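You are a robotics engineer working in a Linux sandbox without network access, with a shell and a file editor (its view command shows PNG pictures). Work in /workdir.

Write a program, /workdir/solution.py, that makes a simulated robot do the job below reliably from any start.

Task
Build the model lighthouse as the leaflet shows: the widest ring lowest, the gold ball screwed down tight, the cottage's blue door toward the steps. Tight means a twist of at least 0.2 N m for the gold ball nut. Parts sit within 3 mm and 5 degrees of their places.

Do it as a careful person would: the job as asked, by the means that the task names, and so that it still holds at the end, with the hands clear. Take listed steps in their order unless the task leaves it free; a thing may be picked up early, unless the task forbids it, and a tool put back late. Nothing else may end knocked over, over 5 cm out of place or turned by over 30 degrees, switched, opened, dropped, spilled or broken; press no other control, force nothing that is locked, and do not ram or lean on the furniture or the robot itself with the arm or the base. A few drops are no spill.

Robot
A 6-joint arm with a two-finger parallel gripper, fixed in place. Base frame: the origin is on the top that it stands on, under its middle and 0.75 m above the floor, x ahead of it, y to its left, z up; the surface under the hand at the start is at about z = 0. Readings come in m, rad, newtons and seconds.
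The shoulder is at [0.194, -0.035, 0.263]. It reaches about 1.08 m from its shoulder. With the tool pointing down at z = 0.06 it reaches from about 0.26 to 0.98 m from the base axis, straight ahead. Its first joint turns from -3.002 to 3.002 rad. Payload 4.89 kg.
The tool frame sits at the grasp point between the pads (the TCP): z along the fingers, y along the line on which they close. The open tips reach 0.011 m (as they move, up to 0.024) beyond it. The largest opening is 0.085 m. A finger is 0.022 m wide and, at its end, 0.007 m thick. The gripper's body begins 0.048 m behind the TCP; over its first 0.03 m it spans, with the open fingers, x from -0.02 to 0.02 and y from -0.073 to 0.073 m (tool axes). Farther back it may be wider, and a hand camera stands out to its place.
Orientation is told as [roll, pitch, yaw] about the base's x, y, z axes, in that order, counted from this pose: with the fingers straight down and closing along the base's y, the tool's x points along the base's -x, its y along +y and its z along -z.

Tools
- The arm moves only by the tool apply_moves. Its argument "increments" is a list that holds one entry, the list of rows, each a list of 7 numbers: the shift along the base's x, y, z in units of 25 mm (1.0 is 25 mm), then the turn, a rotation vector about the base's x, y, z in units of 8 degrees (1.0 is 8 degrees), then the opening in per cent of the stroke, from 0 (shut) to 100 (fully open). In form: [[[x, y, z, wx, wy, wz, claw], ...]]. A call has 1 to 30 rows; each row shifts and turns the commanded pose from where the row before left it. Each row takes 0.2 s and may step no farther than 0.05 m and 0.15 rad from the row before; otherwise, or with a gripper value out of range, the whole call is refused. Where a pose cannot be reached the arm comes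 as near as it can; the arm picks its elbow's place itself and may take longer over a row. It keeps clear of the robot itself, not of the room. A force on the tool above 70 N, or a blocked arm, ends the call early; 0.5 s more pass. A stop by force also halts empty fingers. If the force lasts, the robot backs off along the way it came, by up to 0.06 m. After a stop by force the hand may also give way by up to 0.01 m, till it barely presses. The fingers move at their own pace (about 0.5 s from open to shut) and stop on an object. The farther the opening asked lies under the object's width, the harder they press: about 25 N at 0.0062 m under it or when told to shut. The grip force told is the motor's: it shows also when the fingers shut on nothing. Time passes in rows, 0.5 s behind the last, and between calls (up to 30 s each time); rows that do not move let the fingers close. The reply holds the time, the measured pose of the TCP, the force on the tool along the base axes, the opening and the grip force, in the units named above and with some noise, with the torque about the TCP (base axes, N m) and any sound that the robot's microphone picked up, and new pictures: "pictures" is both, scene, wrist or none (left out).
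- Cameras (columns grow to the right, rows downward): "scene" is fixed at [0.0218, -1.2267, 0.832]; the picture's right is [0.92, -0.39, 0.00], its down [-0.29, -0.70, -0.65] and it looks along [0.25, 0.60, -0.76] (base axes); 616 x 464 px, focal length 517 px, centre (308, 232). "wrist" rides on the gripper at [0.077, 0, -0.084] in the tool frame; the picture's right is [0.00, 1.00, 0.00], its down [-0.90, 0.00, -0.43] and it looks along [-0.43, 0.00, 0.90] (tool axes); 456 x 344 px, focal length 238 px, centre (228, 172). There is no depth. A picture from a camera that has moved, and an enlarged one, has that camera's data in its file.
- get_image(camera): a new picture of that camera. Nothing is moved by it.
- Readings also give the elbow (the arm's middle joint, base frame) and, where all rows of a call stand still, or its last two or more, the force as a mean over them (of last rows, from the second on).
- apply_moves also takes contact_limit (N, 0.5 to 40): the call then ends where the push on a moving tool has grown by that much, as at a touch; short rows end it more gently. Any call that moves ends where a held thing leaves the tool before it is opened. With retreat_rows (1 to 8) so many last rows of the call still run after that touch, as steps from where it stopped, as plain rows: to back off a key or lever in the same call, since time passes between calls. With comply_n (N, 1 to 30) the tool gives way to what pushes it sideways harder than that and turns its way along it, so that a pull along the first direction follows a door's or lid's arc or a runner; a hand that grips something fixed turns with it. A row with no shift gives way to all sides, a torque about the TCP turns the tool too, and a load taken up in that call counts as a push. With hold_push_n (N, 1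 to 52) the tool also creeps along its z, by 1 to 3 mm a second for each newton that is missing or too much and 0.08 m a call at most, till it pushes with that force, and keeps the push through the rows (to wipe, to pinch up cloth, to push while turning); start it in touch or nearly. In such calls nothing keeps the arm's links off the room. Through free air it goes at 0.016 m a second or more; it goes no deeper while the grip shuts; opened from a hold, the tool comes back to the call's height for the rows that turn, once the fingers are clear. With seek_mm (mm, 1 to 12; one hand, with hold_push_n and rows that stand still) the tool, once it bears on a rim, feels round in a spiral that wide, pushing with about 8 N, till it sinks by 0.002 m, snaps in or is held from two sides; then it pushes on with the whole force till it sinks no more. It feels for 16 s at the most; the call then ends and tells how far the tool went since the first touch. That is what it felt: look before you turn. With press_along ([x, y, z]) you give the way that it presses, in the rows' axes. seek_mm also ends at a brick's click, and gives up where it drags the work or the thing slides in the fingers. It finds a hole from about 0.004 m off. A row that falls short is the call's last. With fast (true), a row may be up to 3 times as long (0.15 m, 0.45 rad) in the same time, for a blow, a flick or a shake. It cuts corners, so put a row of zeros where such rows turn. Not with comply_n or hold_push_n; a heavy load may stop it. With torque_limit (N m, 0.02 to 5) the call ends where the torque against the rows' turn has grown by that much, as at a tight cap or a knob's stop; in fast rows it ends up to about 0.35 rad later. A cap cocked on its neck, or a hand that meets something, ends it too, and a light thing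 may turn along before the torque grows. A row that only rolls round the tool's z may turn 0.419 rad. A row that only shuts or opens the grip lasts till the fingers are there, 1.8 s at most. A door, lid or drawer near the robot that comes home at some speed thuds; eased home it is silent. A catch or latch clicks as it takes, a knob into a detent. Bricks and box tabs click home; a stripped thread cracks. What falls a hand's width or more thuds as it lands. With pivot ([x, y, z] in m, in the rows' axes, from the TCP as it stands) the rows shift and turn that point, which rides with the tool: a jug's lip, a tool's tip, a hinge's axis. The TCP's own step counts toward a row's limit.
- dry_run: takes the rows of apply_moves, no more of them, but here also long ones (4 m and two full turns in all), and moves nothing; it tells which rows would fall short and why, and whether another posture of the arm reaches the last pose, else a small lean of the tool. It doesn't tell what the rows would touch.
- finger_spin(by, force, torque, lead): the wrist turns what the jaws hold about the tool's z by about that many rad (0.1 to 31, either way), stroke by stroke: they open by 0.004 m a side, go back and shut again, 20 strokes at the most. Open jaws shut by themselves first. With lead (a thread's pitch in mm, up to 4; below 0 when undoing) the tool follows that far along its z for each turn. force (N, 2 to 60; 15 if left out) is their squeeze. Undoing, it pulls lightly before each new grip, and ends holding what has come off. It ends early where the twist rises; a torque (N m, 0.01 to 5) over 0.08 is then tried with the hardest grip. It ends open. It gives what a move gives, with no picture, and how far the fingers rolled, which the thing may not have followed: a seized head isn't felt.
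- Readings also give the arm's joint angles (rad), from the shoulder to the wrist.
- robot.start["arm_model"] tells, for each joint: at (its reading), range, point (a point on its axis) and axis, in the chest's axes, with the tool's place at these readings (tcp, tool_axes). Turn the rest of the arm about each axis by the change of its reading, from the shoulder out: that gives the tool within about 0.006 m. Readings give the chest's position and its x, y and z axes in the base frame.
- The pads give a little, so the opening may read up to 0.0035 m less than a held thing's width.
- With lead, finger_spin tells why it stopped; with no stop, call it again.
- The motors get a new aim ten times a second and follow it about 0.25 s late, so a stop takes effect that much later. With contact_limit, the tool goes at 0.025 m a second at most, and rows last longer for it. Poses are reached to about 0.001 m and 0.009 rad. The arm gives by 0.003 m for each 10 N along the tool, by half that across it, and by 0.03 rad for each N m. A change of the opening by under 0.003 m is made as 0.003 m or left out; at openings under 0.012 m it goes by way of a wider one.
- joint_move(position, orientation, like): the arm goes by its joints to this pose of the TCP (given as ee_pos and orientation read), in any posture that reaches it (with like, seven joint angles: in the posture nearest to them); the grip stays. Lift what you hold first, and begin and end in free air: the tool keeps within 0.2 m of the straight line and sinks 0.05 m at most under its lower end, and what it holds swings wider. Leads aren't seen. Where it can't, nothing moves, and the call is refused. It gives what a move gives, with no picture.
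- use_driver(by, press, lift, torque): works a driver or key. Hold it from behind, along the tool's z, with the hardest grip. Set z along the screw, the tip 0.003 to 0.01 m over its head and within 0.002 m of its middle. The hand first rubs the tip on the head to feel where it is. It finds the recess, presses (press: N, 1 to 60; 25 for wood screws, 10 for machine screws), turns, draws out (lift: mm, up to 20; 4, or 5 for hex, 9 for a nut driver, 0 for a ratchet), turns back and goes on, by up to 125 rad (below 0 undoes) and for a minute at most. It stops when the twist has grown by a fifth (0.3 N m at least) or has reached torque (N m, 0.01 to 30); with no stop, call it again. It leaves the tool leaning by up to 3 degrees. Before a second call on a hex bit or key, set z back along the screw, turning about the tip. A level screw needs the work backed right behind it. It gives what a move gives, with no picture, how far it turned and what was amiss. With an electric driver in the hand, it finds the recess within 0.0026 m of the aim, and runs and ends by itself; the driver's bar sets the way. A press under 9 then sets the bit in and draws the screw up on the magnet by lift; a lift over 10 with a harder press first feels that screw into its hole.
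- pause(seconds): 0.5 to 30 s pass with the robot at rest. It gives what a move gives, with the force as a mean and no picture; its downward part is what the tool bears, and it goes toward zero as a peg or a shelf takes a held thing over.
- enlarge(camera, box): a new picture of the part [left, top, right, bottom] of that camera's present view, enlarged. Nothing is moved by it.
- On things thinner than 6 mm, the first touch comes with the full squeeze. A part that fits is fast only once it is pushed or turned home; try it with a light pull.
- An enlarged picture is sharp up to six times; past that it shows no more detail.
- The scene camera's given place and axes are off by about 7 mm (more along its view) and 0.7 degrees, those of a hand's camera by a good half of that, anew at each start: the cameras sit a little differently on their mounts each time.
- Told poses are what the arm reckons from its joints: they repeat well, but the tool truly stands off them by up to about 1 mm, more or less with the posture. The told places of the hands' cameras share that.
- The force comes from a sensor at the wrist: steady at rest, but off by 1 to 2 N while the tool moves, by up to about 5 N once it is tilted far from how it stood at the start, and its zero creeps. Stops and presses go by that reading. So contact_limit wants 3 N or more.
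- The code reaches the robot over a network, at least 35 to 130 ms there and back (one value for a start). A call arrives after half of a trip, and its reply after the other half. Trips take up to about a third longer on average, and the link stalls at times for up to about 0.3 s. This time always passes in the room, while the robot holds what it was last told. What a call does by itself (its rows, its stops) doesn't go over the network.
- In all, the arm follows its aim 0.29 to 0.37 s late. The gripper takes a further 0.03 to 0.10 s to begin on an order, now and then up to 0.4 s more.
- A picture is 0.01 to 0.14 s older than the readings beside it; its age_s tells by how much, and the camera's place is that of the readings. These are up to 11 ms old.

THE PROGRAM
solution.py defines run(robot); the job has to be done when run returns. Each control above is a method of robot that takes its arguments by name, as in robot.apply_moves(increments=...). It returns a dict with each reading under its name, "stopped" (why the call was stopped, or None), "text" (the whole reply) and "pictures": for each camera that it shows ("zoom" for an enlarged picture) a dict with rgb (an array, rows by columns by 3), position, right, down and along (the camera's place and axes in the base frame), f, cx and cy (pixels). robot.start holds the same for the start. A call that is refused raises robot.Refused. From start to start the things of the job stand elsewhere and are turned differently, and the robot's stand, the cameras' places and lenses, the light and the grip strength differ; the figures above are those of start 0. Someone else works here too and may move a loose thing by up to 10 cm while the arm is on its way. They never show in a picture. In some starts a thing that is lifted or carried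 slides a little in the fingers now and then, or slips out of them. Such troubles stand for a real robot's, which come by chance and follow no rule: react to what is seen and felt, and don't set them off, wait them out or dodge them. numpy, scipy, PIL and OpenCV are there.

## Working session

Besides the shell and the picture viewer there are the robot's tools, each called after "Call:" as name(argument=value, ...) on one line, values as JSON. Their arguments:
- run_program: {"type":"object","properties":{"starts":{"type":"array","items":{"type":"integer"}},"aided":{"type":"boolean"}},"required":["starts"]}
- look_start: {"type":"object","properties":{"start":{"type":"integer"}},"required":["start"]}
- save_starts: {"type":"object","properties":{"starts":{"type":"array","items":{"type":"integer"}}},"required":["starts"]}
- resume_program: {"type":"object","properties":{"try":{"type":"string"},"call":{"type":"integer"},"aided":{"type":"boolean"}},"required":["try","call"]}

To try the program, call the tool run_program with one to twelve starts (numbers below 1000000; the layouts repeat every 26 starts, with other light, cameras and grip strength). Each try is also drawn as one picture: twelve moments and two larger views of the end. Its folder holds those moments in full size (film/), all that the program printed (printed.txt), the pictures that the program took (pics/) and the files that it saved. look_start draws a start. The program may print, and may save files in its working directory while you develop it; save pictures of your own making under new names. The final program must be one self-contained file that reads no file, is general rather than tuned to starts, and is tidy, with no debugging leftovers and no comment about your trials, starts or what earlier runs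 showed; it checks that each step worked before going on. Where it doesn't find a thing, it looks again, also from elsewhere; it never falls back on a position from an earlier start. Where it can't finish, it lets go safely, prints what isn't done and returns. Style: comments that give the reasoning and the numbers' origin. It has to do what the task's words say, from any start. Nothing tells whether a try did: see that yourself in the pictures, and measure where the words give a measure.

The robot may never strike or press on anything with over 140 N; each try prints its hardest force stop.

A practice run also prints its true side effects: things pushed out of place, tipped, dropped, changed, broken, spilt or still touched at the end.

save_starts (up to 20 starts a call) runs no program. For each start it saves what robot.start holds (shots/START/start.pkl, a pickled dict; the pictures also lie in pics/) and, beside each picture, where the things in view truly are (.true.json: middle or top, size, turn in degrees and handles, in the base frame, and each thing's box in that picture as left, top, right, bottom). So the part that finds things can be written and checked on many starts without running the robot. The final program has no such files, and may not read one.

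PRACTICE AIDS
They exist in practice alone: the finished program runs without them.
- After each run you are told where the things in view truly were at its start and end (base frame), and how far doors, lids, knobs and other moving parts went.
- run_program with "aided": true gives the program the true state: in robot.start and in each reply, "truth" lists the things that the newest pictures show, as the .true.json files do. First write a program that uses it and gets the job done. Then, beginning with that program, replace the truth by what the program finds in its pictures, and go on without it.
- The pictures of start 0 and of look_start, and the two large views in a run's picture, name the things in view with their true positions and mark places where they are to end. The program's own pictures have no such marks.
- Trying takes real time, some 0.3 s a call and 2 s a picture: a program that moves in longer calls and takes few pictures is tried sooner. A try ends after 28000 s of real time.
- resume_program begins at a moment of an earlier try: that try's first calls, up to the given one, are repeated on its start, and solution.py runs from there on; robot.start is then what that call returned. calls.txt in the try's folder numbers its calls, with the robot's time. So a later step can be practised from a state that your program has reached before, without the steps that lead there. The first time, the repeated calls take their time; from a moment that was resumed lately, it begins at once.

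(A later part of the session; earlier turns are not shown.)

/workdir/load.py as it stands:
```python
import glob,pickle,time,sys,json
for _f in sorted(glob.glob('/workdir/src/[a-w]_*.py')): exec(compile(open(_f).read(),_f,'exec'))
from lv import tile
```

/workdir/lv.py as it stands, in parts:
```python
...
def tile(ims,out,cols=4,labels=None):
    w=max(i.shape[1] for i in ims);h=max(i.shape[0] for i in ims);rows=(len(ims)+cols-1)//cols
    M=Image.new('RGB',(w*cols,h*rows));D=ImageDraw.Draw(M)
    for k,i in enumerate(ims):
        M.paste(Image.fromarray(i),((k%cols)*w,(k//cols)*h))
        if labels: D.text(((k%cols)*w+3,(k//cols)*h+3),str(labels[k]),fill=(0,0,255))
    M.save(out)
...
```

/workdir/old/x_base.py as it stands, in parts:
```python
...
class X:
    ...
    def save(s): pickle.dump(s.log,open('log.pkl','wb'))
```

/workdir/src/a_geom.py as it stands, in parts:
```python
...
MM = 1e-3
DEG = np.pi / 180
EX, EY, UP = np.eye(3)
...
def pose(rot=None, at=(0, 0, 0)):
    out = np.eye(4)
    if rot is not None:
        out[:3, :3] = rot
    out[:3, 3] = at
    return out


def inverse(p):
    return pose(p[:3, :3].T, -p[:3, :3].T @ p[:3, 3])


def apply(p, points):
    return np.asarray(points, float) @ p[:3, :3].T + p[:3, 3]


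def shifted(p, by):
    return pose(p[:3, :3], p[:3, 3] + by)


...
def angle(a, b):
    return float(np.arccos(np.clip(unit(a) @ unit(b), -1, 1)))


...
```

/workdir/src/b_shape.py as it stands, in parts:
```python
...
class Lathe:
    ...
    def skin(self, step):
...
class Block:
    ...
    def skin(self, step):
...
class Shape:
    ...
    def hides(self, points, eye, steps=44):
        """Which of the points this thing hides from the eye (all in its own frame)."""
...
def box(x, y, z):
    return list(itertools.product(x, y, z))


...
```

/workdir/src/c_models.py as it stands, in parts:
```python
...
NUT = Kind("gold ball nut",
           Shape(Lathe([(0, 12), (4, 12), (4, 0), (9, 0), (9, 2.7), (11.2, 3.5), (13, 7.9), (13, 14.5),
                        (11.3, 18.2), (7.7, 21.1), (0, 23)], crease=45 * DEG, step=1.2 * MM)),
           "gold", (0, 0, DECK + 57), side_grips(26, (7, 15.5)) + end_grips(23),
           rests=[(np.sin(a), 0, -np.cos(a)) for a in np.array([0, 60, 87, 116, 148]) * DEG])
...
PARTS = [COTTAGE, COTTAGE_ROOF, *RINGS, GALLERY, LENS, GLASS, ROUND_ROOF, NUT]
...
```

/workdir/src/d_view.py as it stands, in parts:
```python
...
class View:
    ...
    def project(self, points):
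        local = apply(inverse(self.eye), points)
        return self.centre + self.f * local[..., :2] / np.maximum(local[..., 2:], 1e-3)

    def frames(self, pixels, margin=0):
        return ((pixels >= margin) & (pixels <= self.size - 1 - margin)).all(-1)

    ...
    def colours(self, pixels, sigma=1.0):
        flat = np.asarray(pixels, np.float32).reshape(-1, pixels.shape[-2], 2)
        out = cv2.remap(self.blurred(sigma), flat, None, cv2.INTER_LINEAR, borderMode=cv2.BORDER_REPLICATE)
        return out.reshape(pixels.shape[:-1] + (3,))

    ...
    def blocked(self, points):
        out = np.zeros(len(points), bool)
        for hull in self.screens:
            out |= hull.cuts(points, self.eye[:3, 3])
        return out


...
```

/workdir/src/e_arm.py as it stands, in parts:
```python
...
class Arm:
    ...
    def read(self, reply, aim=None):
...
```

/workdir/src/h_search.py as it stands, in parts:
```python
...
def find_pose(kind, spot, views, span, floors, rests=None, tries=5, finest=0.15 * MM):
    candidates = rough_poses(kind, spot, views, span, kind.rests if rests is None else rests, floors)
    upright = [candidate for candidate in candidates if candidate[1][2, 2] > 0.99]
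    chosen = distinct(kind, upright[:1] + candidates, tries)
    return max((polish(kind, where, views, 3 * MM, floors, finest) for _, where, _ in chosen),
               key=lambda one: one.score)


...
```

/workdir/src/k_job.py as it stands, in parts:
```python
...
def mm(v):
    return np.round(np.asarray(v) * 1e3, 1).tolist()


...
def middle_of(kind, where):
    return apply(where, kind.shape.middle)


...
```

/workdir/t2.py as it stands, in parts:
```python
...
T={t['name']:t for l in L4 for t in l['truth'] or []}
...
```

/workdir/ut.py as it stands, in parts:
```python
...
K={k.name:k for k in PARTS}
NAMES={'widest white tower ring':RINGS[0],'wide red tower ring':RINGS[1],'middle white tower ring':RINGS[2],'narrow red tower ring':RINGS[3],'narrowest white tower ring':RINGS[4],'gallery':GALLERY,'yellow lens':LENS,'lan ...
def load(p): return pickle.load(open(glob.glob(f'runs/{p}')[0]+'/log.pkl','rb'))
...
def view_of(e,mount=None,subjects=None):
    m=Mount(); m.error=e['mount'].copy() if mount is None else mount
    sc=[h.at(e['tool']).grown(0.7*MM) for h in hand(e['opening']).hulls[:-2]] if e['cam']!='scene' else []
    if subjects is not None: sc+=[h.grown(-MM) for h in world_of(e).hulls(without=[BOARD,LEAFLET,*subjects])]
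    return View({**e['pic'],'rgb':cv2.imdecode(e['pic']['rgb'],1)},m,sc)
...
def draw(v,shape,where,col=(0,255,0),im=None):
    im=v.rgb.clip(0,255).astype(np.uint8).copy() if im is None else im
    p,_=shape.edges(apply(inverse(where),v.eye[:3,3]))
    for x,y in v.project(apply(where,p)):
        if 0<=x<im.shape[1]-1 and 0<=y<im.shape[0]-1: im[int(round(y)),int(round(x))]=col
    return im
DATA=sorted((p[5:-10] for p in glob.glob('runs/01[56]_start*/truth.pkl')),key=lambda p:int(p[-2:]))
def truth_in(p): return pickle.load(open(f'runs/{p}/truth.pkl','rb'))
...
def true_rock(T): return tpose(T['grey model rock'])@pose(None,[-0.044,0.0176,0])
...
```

View /workdir/v/a.png

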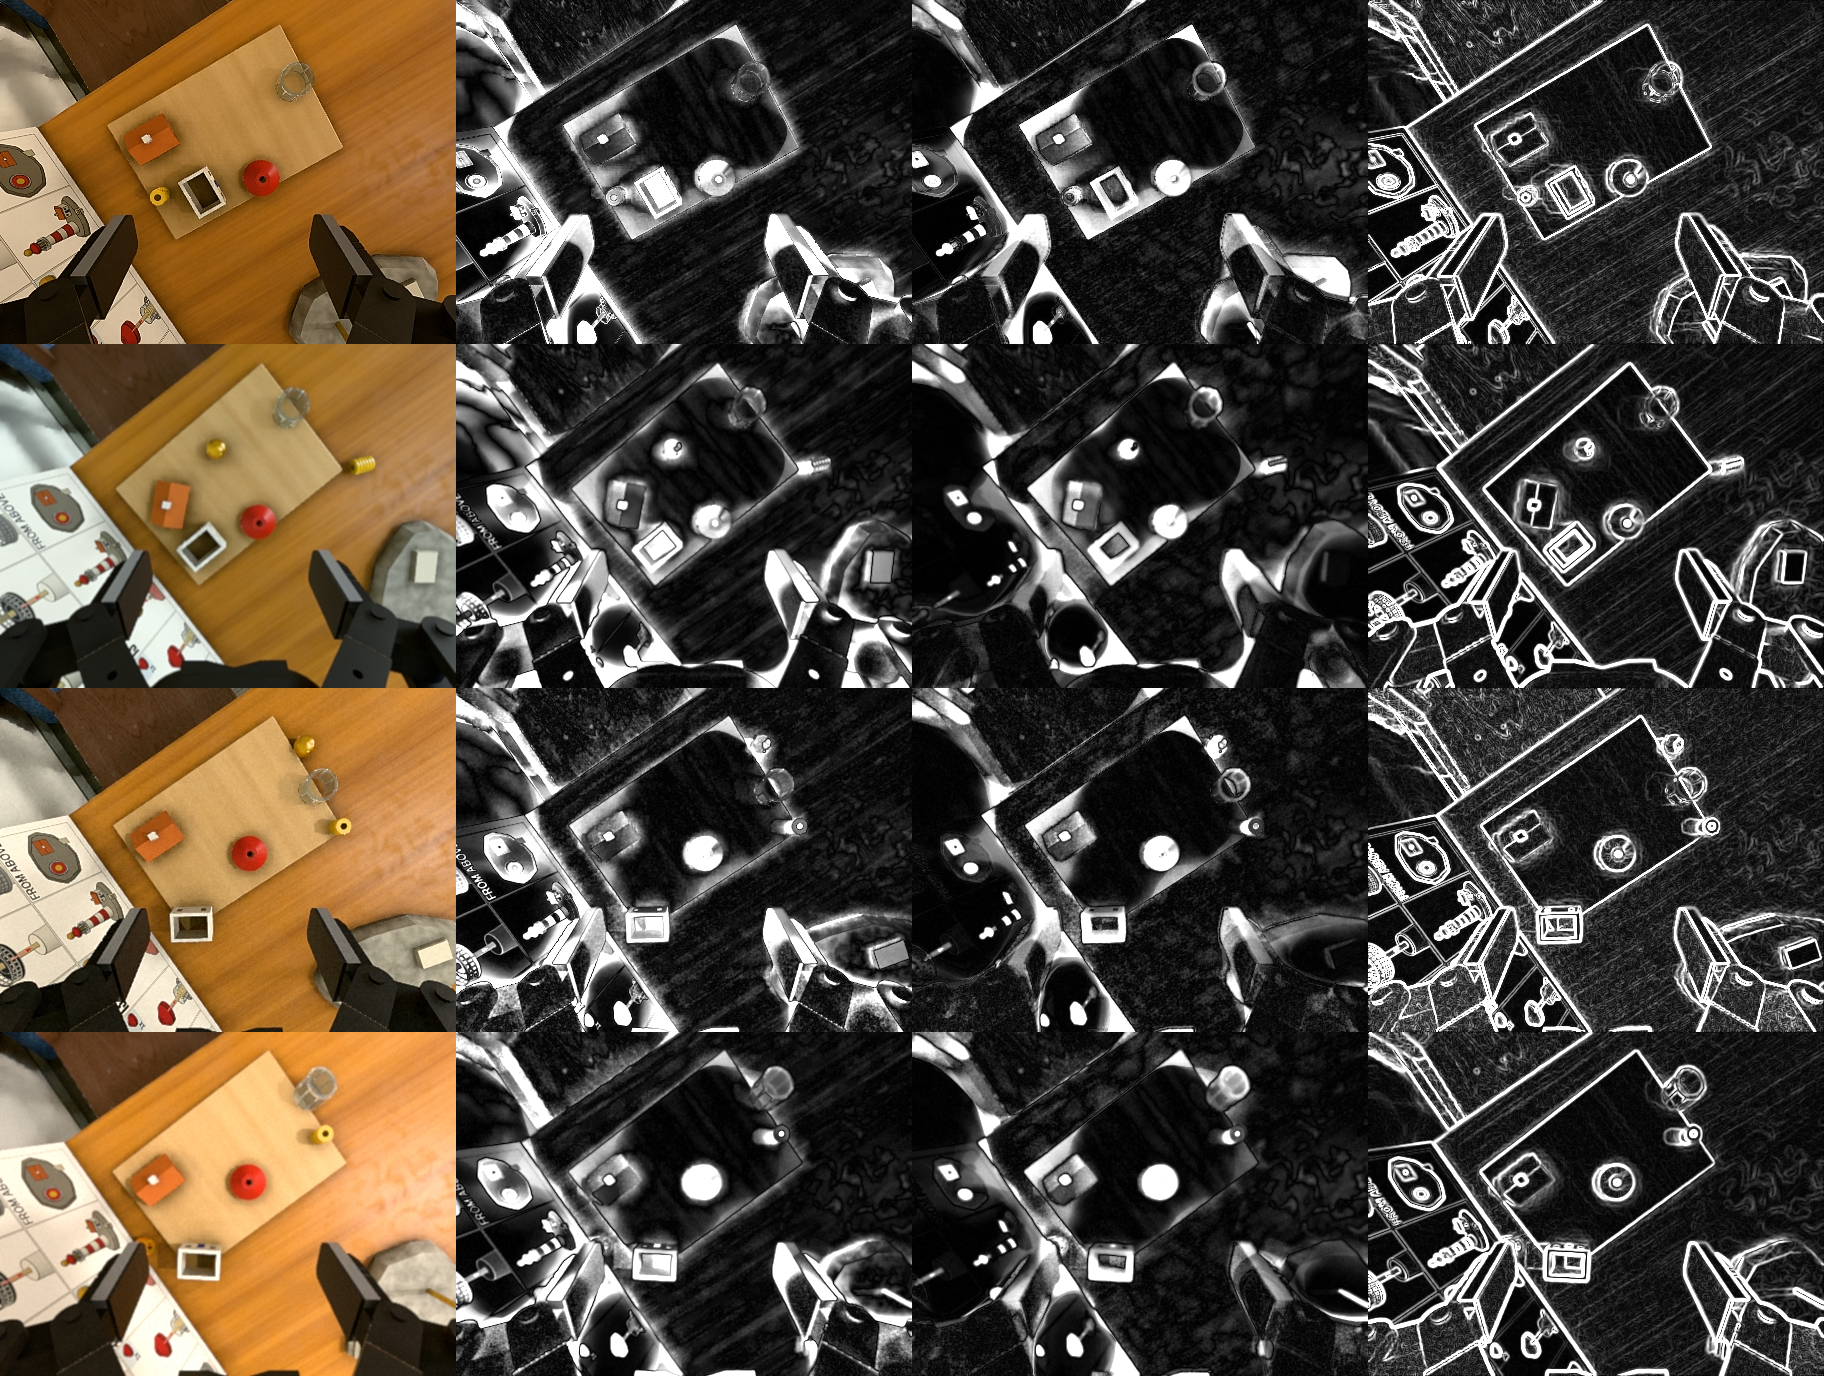

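```bash
cd /workdir && cat > u7.py <<'EOF'
exec(open('ut.py').read())
from multiprocessing import Pool
RN={k.name:n for n,k in NAMES.items()}
def face_colour(kind,where,v):
    eye=apply(inverse(where),v.eye[:3,3]); pts=kind.shape.skin[::3]; pts=pts[~kind.shape.hides(pts,eye)]
    pts=apply(where,pts); px=v.project(pts); ok=v.frames(px)&~v.blocked(pts)
    return np.median(v.colours(px[ok]),0) if ok.sum()>5 else np.full(3,np.nan)
def job(p):
    L=load(p); T=truth_in(p); out=[]
    g=np.array(box(np.linspace(-1,1,9),np.linspace(-1,1,9),(0,)))
    e=[e for e in L['log'] if 'calibrate' in e['stack']][1]; v=view_of(e); grey=np.median(v.colours(v.project(apply(true_rock(T),g*[.05,.03,0]+[.04,-.015,.024]))),0)
    for e in L['log']:
        if 'scan' in e['stack'] and e['zoom']:
            k=K[e['kind']]; c=np.array(T[RN[k.name]]['centre']); v=view_of(e,subjects=PARTS)
            if not v.frames(v.project(c),40) or v.blocked(c[None])[0]: continue
            t=time.time(); f=find_pose(k,c+[.004,-.005,0],[v],15*MM,(0,0.008),tries=3,finest=0.3*MM)
            out.append((p[-2:],k.name,T[RN[k.name]]['tilt'],f.score,f.seen,angle(f.pose[:3,2],UP)/DEG,middle_of(k,f.pose)-c,face_colour(k,f.pose,v),grey,np.median(v.rgb.reshape(-1,3),0),time.time()-t))
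    return out
if __name__=='__main__':
    R=sum(Pool(2).map(job,DATA),[]); pickle.dump(R,open('v/u7.pkl','wb'))
    for k in PARTS:
        r=[x for x in R if x[1]==k.name]; sc=np.array([x[3] for x in r]); c=np.array([x[7]/x[8]*x[8][0] for x in r]); bg=np.array([x[9][0] for x in r])
        q=lambda a:np.round(np.nanpercentile(a,[0,10,50,90,100]),2)
        print(k.name[:18].ljust(18),len(r),'score',q(sc),'g/r',q(c[:,1]/c[:,0]),'b/r',q(c[:,2]/c[:,0]),'r/bg',q(c[:,0]/bg),'t %.1f'%np.mean([x[-1] for x in r]))
        for x in r:
            if abs(x[5]-x[2])>8 or np.linalg.norm(x[6])>0.006 or x[3]<0.4: print('     ',x[0],'tilt',x[2],round(x[5]),'score %.2f seen %.2f'%x[3:5],mm(x[6]))
EOF
OMP_NUM_THREADS=1 python3 u7.py
```

```text
cottage            14 score [0.89 0.89 0.94 0.94 0.96] g/r [0.89 0.9  0.92 0.94 0.95] b/r [0.77 0.82 0.85 0.89 0.92] r/bg [0.74 0.88 0.97 1.02 1.1 ] t 0.8
      67 tilt 0 180 score 0.94 seen 1.00 [1.5, 0.5, 1.4]
cottage roof       14 score [0.82 0.82 0.84 0.88 0.92] g/r [0.54 0.54 0.56 0.59 0.61] b/r [0.17 0.18 0.24 0.27 0.32] r/bg [0.83 0.87 0.92 0.97 1.06] t 0.5
widest white ring  23 score [0.54 0.81 0.85 0.9  0.91] g/r [0.97 0.99 1.   1.03 1.05] b/r [0.98 1.02 1.04 1.08 1.15] r/bg [1.15 1.21 1.25 1.31 1.32] t 0.2
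wide red ring      7 score [0.89 0.9  0.91 0.94 0.95] g/r [0.26 0.28 0.37 0.45 0.46] b/r [0.17 0.19 0.24 0.34 0.37] r/bg [0.85 0.87 0.96 1.02 1.02] t 0.2
middle white ring  23 score [0.81 0.81 0.83 0.89 0.9 ] g/r [0.97 0.98 1.   1.01 1.07] b/r [0.98 1.   1.03 1.07 1.12] r/bg [1.09 1.16 1.19 1.25 1.28] t 0.2
narrow red ring    23 score [0.82 0.83 0.87 0.92 0.93] g/r [0.3  0.3  0.32 0.35 0.38] b/r [0.12 0.15 0.19 0.22 0.25] r/bg [0.78 0.82 0.88 0.93 0.98] t 0.2
narrowest white ri 4 score [0.87 0.88 0.92 0.95 0.95] g/r [0.91 0.91 0.94 0.95 0.95] b/r [0.85 0.85 0.88 0.93 0.94] r/bg [0.88 0.88 0.95 1.02 1.03] t 0.2
gallery            23 score [0.72 0.74 0.79 0.86 0.92] g/r [0.95 0.98 1.04 1.08 1.1 ] b/r [0.86 0.9  1.12 1.22 1.24] r/bg [0.23 0.24 0.26 0.29 0.35] t 0.3
      64 tilt 0 162 score 0.74 seen 0.98 [0.1, 0.8, 7.2]
lens               14 score [0.49 0.61 0.87 0.91 0.94] g/r [0.75 0.76 0.77 0.78 0.8 ] b/r [0.05 0.06 0.08 0.17 0.19] r/bg [0.78 0.79 0.87 1.06 1.13] t 0.2
      59 tilt 90 13 score 0.49 seen 1.00 [2.3, 2.3, 7.2]
      65 tilt 0 0 score 0.54 seen 0.97 [2.5, -0.9, 6.0]
lantern glass      13 score [0.47 0.48 0.57 0.62 0.63] g/r [0.88 0.9  0.92 0.94 0.94] b/r [0.66 0.72 0.78 0.81 0.82] r/bg [0.68 0.71 0.77 0.8  0.81] t 0.2
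      52 tilt 0 20 score 0.47 seen 0.93 [-2.3, -1.0, 7.0]
      58 tilt 0 19 score 0.59 seen 1.00 [-4.9, -3.3, -1.4]
      59 tilt 0 25 score 0.51 seen 0.93 [-5.5, -5.6, -3.8]
      63 tilt 0 26 score 0.48 seen 1.00 [-5.6, -1.9, -0.1]
      65 tilt 0 26 score 0.55 seen 0.93 [-5.1, -8.1, -1.5]
      67 tilt 0 20 score 0.63 seen 1.00 [-4.9, -2.7, -1.7]
      69 tilt 0 16 score 0.54 seen 0.93 [-3.8, -2.0, -2.5]
round roof         14 score [0.86 0.87 0.93 0.94 0.95] g/r [0.23 0.24 0.25 0.27 0.28] b/r [0.05 0.07 0.1  0.13 0.16] r/bg [0.79 0.8  0.84 0.93 0.94] t 0.2
gold ball nut      12 score [0.73 0.78 0.95 1.01 1.01] g/r [0.68 0.69 0.7  0.71 0.71] b/r [0.03 0.04 0.08 0.13 0.15] r/bg [0.77 0.8  0.85 0.92 0.93] t 0.4
      52 tilt 0 12 score 0.93 seen 1.00 [2.2, 0.7, 4.3]
      59 tilt 0 0 score 0.93 seen 0.85 [-0.4, 0.4, -9.0]
      63 tilt 85 0 score 0.84 seen 1.00 [3.2, -0.6, 6.4]
```

```bash
cd /workdir && cat > u8.py <<'EOF'
exec(open('ut.py').read())
name=sys.argv[1]; ims=[];lab=[]
for p in DATA:
    if p[-2:] not in sys.argv[2].split(','): continue
    L=load(p)
    for e in L['log']:
        if 'inspect' in e['stack'] and e['kind']==name: ims.append(cv2.imdecode(e['pic']['rgb'],1)); lab.append(p[-2:]+' #%d'%e['n'])
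tile(ims,'v/a.png',int(sys.argv[3]),lab)
EOF
python3 u8.py 'lantern glass' 52,58,65,72,76,63 4
```

```text
(no output)
```

View /workdir/v/a.png

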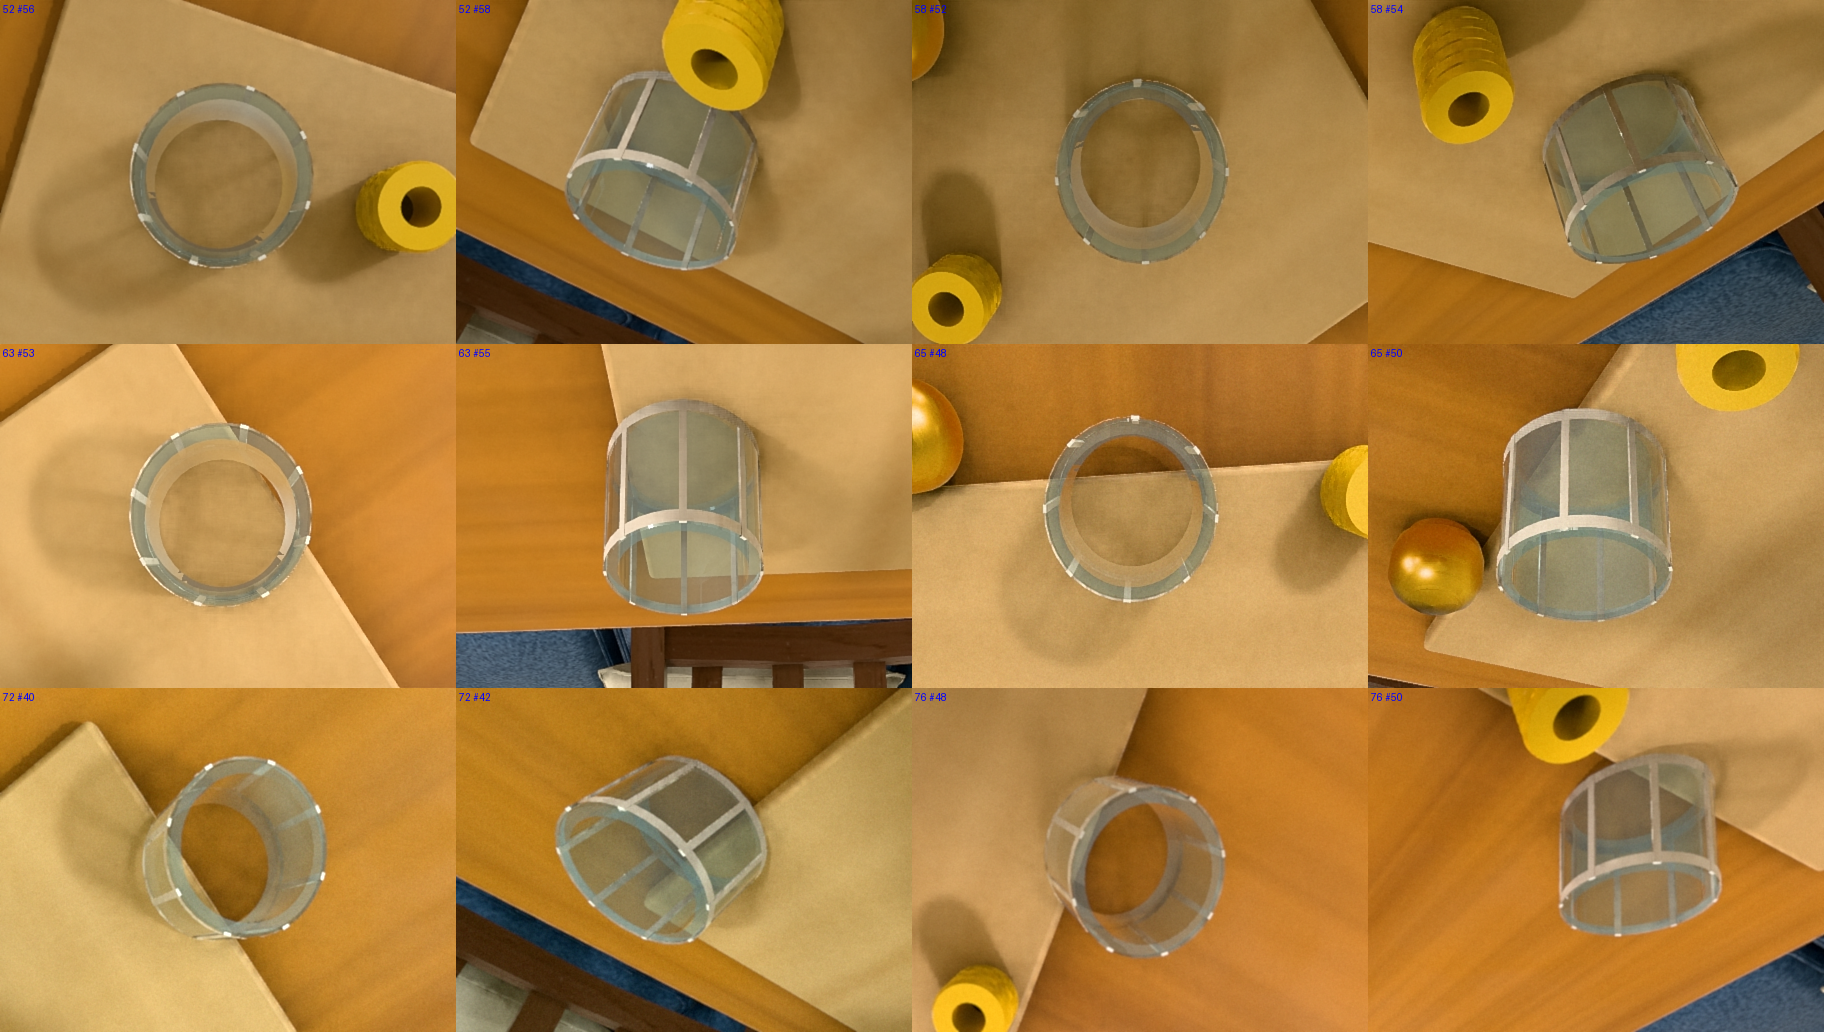

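```bash
cd /workdir && python3 u8.py 'gold ball nut' 52,53,56,63,76,65 6 && python3 -c "
from PIL import Image
im=Image.open('v/a.png'); W,H=456,344
out=Image.new('RGB',(300*6,300*3))
for k in range(18): out.paste(im.crop(((k%6)*W+78,(k//6)*H+22,(k%6)*W+378,(k//6)*H+322)),((k%6)*300,(k//6)*300))
out.save('v/a.png')"
```

```text
(no output)
```

View /workdir/v/a.png

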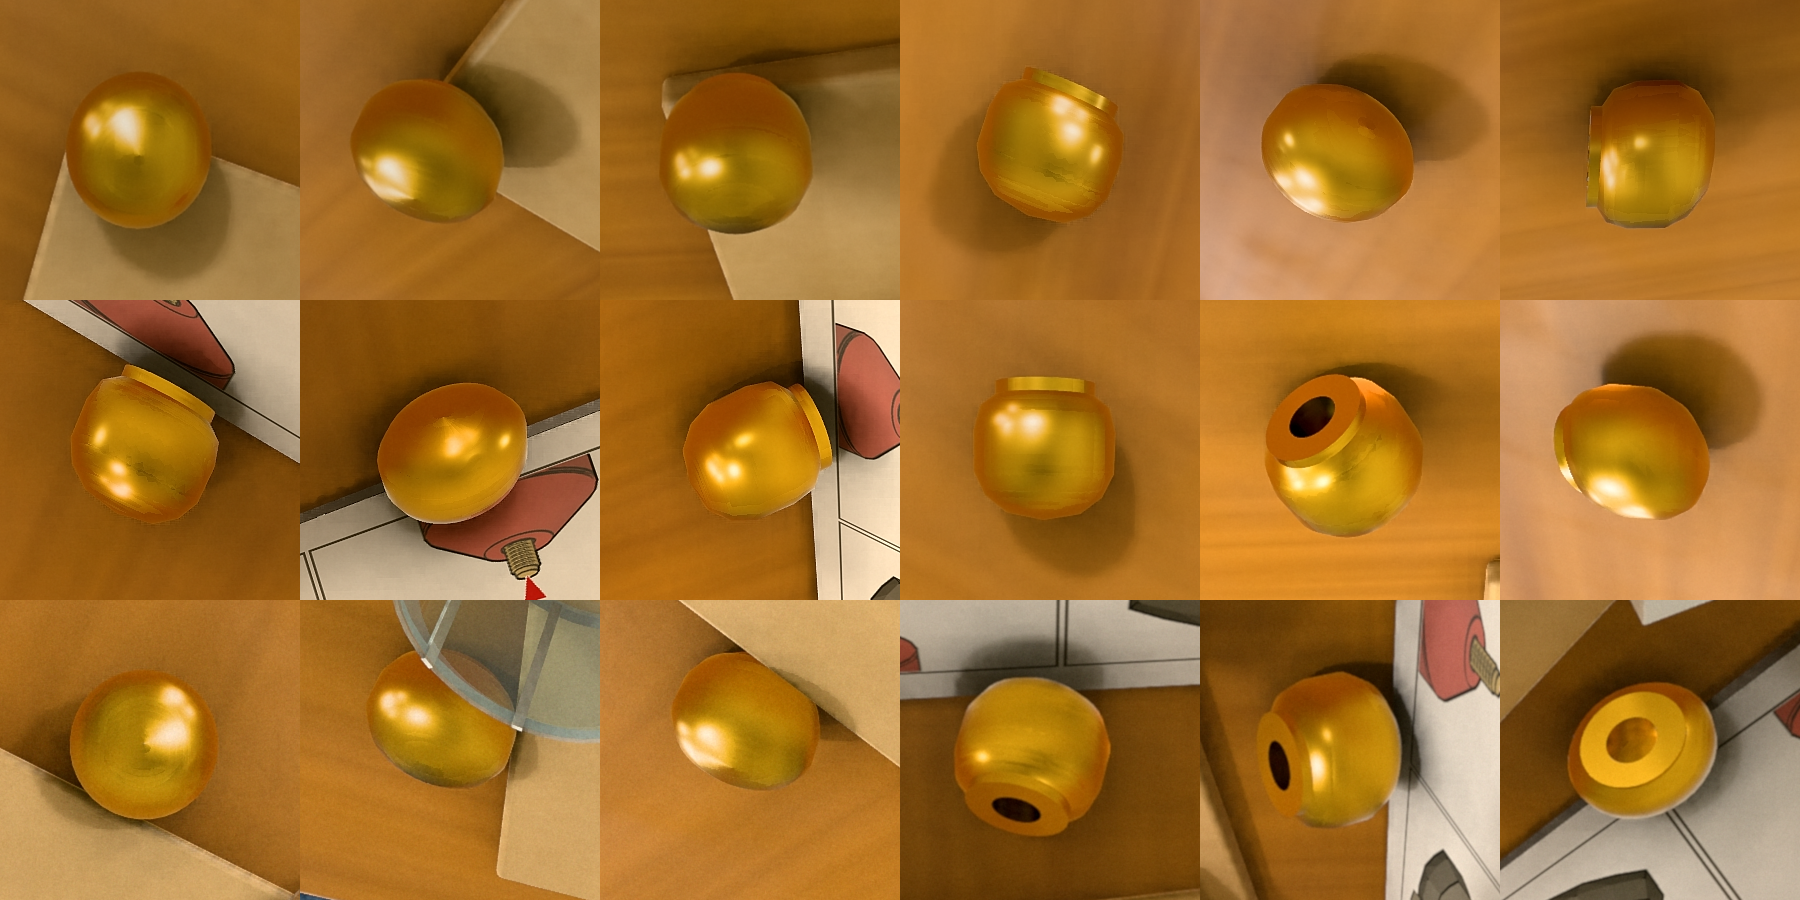

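```bash
cd /workdir && cat > u9.py <<'EOF'
exec(open('ut.py').read())
RN={k.name:n for n,k in NAMES.items()}
def cases(k):
    for p in DATA:
        L=load(p); T=truth_in(p); t=T[RN[k.name]]
        es=[e for e in L['log'] if 'inspect' in e['stack'] and e['kind']==k.name]
        if es: yield p[-2:],t,[view_of(e,subjects=[k]) for e in es]
if __name__=='__main__':
  k=K[sys.argv[1]]; n=int(sys.argv[2]); ims=[]
  for s,t,views in cases(k):
    c=np.array(t['centre']); t0=time.time()
    f=find_pose(k,c+[.002,-.002,0],views[:n],15*MM,(0,0.008))
    tilt=angle(f.pose[:3,2],UP)/DEG
    print(s,'tilt',t['tilt'],round(tilt,1),'score %.2f seen %.2f'%(f.score,f.seen),mm(middle_of(k,f.pose)-c),round(time.time()-t0,1),'<<<' if min(abs(tilt-t['tilt']),abs(180-tilt-t['tilt']) if len(k.alike)>24 else 99)>5 else '',flush=True)
    if len(sys.argv)>3 and s in sys.argv[3].split(','):
        for v,sh in zip(views,list(f.shifts)+[0]*3): ims.append(cv2.resize(draw(v,k.shape,shifted(f.pose,sh),(0,0,255))[62:282,118:338],None,fx=2,fy=2,interpolation=cv2.INTER_NEAREST))
  if ims: tile(ims,'v/a.png',len(views))
EOF
python3 u9.py 'gold ball nut' 3 53,63,76
```

```text
52 tilt 0 0.0 score 0.68 seen 0.97 [-1.1, 1.6, 3.0] 2.1 
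53 tilt 85 60.0 score 0.44 seen 1.00 [1.1, 0.8, 0.9] 1.9 <<<
54 tilt 0 0.0 score 0.80 seen 0.96 [0.7, 1.6, 0.0] 1.7 
55 tilt 0 0.0 score 0.81 seen 1.00 [0.1, -0.6, -0.0] 1.7 
56 tilt 85 10.2 score 0.50 seen 0.98 [-0.7, 0.5, 0.9] 1.7 <<<
57 tilt 0 0.0 score 0.72 seen 0.96 [-0.8, -0.1, -0.2] 1.7 
58 tilt 0 0.0 score 0.75 seen 0.96 [0.6, -0.1, 0.5] 1.6 
59 tilt 0 0.0 score 0.77 seen 1.00 [-0.6, 0.9, -1.3] 1.7 
60 tilt 0 0.0 score 0.80 seen 1.00 [-0.4, 0.3, 0.4] 1.7 
61 tilt 0 0.0 score 0.77 seen 1.00 [-0.0, 0.5, 1.3] 1.9 
62 tilt 0 0.0 score 0.73 seen 1.00 [0.2, 0.2, -0.2] 1.7 
63 tilt 85 0.0 score 0.49 seen 1.00 [-0.9, 0.5, -0.2] 2.0 <<<
64 tilt 0 0.0 score 0.84 seen 1.00 [0.3, 0.2, 1.4] 1.6 
65 tilt 0 2.1 score 0.61 seen 0.90 [-1.1, -0.6, 2.0] 1.9 
66 tilt 0 0.0 score 0.84 seen 1.00 [-0.4, 0.5, 0.6] 1.7 
67 tilt 0 0.0 score 0.74 seen 0.97 [-0.0, 1.0, 1.8] 1.8 
69 tilt 0 0.0 score 0.77 seen 1.00 [-0.2, 0.3, -0.6] 1.7 
70 tilt 0 0.0 score 0.80 seen 1.00 [0.1, 0.8, 1.0] 1.8 
71 tilt 0 0.0 score 0.80 seen 1.00 [0.0, 0.1, 0.5] 1.7 
72 tilt 0 0.0 score 0.81 seen 1.00 [-0.8, 0.1, 0.5] 1.8 
73 tilt 0 2.7 score 0.70 seen 0.96 [0.0, 0.9, 2.9] 1.7 
74 tilt 0 0.0 score 0.76 seen 1.00 [-1.9, 0.2, 1.0] 1.7 
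76 tilt 116 40.2 score 0.62 seen 0.96 [-3.9, -1.3, 1.5] 1.9 <<<
```

View /workdir/v/a.png

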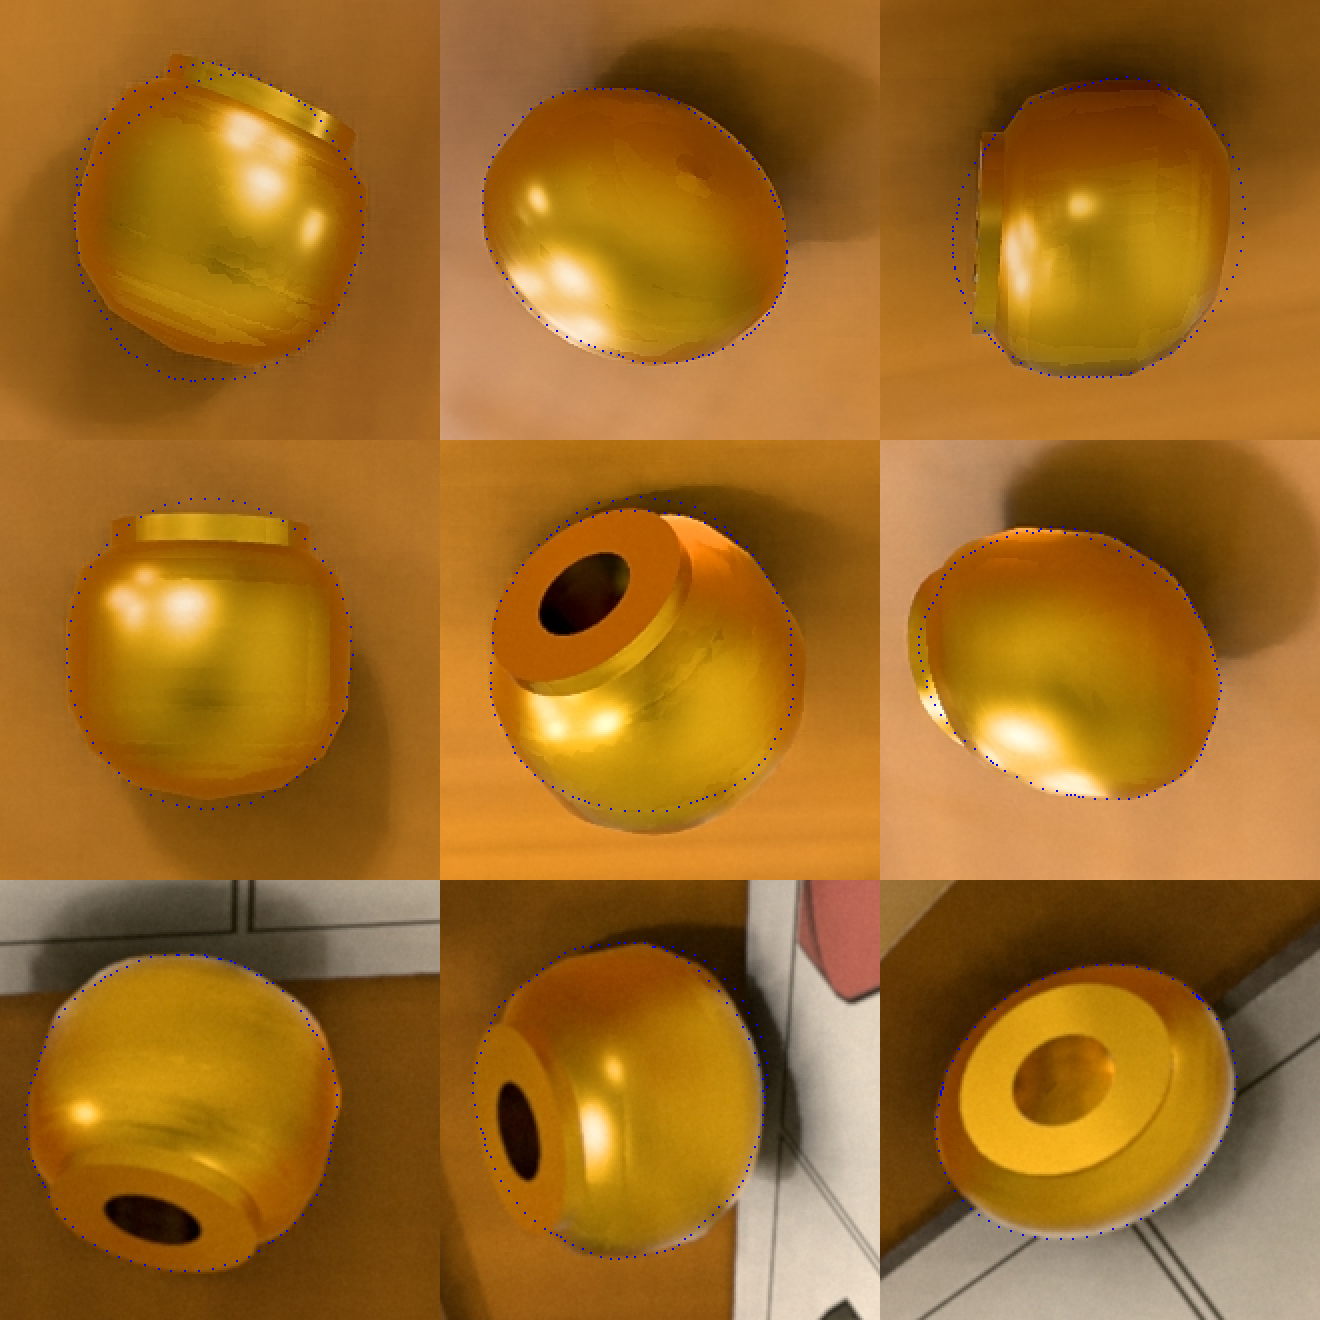

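```bash
cd /workdir && cat > u10.py <<'EOF'
exec(open('u9.py').read().split("if __name__")[0])
ims=[]
for s,t,views in cases(NUT):
    if s not in ('53','63','65','56'): continue
    v=views[0]
    for name,f in (('lin',lambda x:x),('sqrt',lambda x:16*np.sqrt(x+4)),('log',lambda x:100*np.log(x+20))):
        im=cv2.GaussianBlur(f(v.rgb),(0,0),1.0)
        g=np.sqrt(sum((cv2.Sobel(im,-1,a,1-a,scale=1/8)**2).sum(2) for a in (0,1)))
        n=np.median(g); print(s,name,'median',round(float(n),2),'p90',round(float(np.percentile(g,90)),2))
        ims.append(np.dstack([np.clip(g/n/10*255,0,255).astype(np.uint8)[42:302,98:358]]*3))
tile(ims,'v/a.png',6)
EOF
python3 u10.py
```

```text
53 lin median 0.69 p90 2.11
53 sqrt median 0.57 p90 1.89
53 log median 0.67 p90 2.3
56 lin median 0.93 p90 4.52
56 sqrt median 0.93 p90 4.59
56 log median 1.2 p90 5.73
63 lin median 0.79 p90 2.21
63 sqrt median 0.68 p90 2.06
63 log median 0.83 p90 2.53
65 lin median 1.54 p90 4.1
65 sqrt median 1.28 p90 3.91
65 log median 1.49 p90 4.89
```

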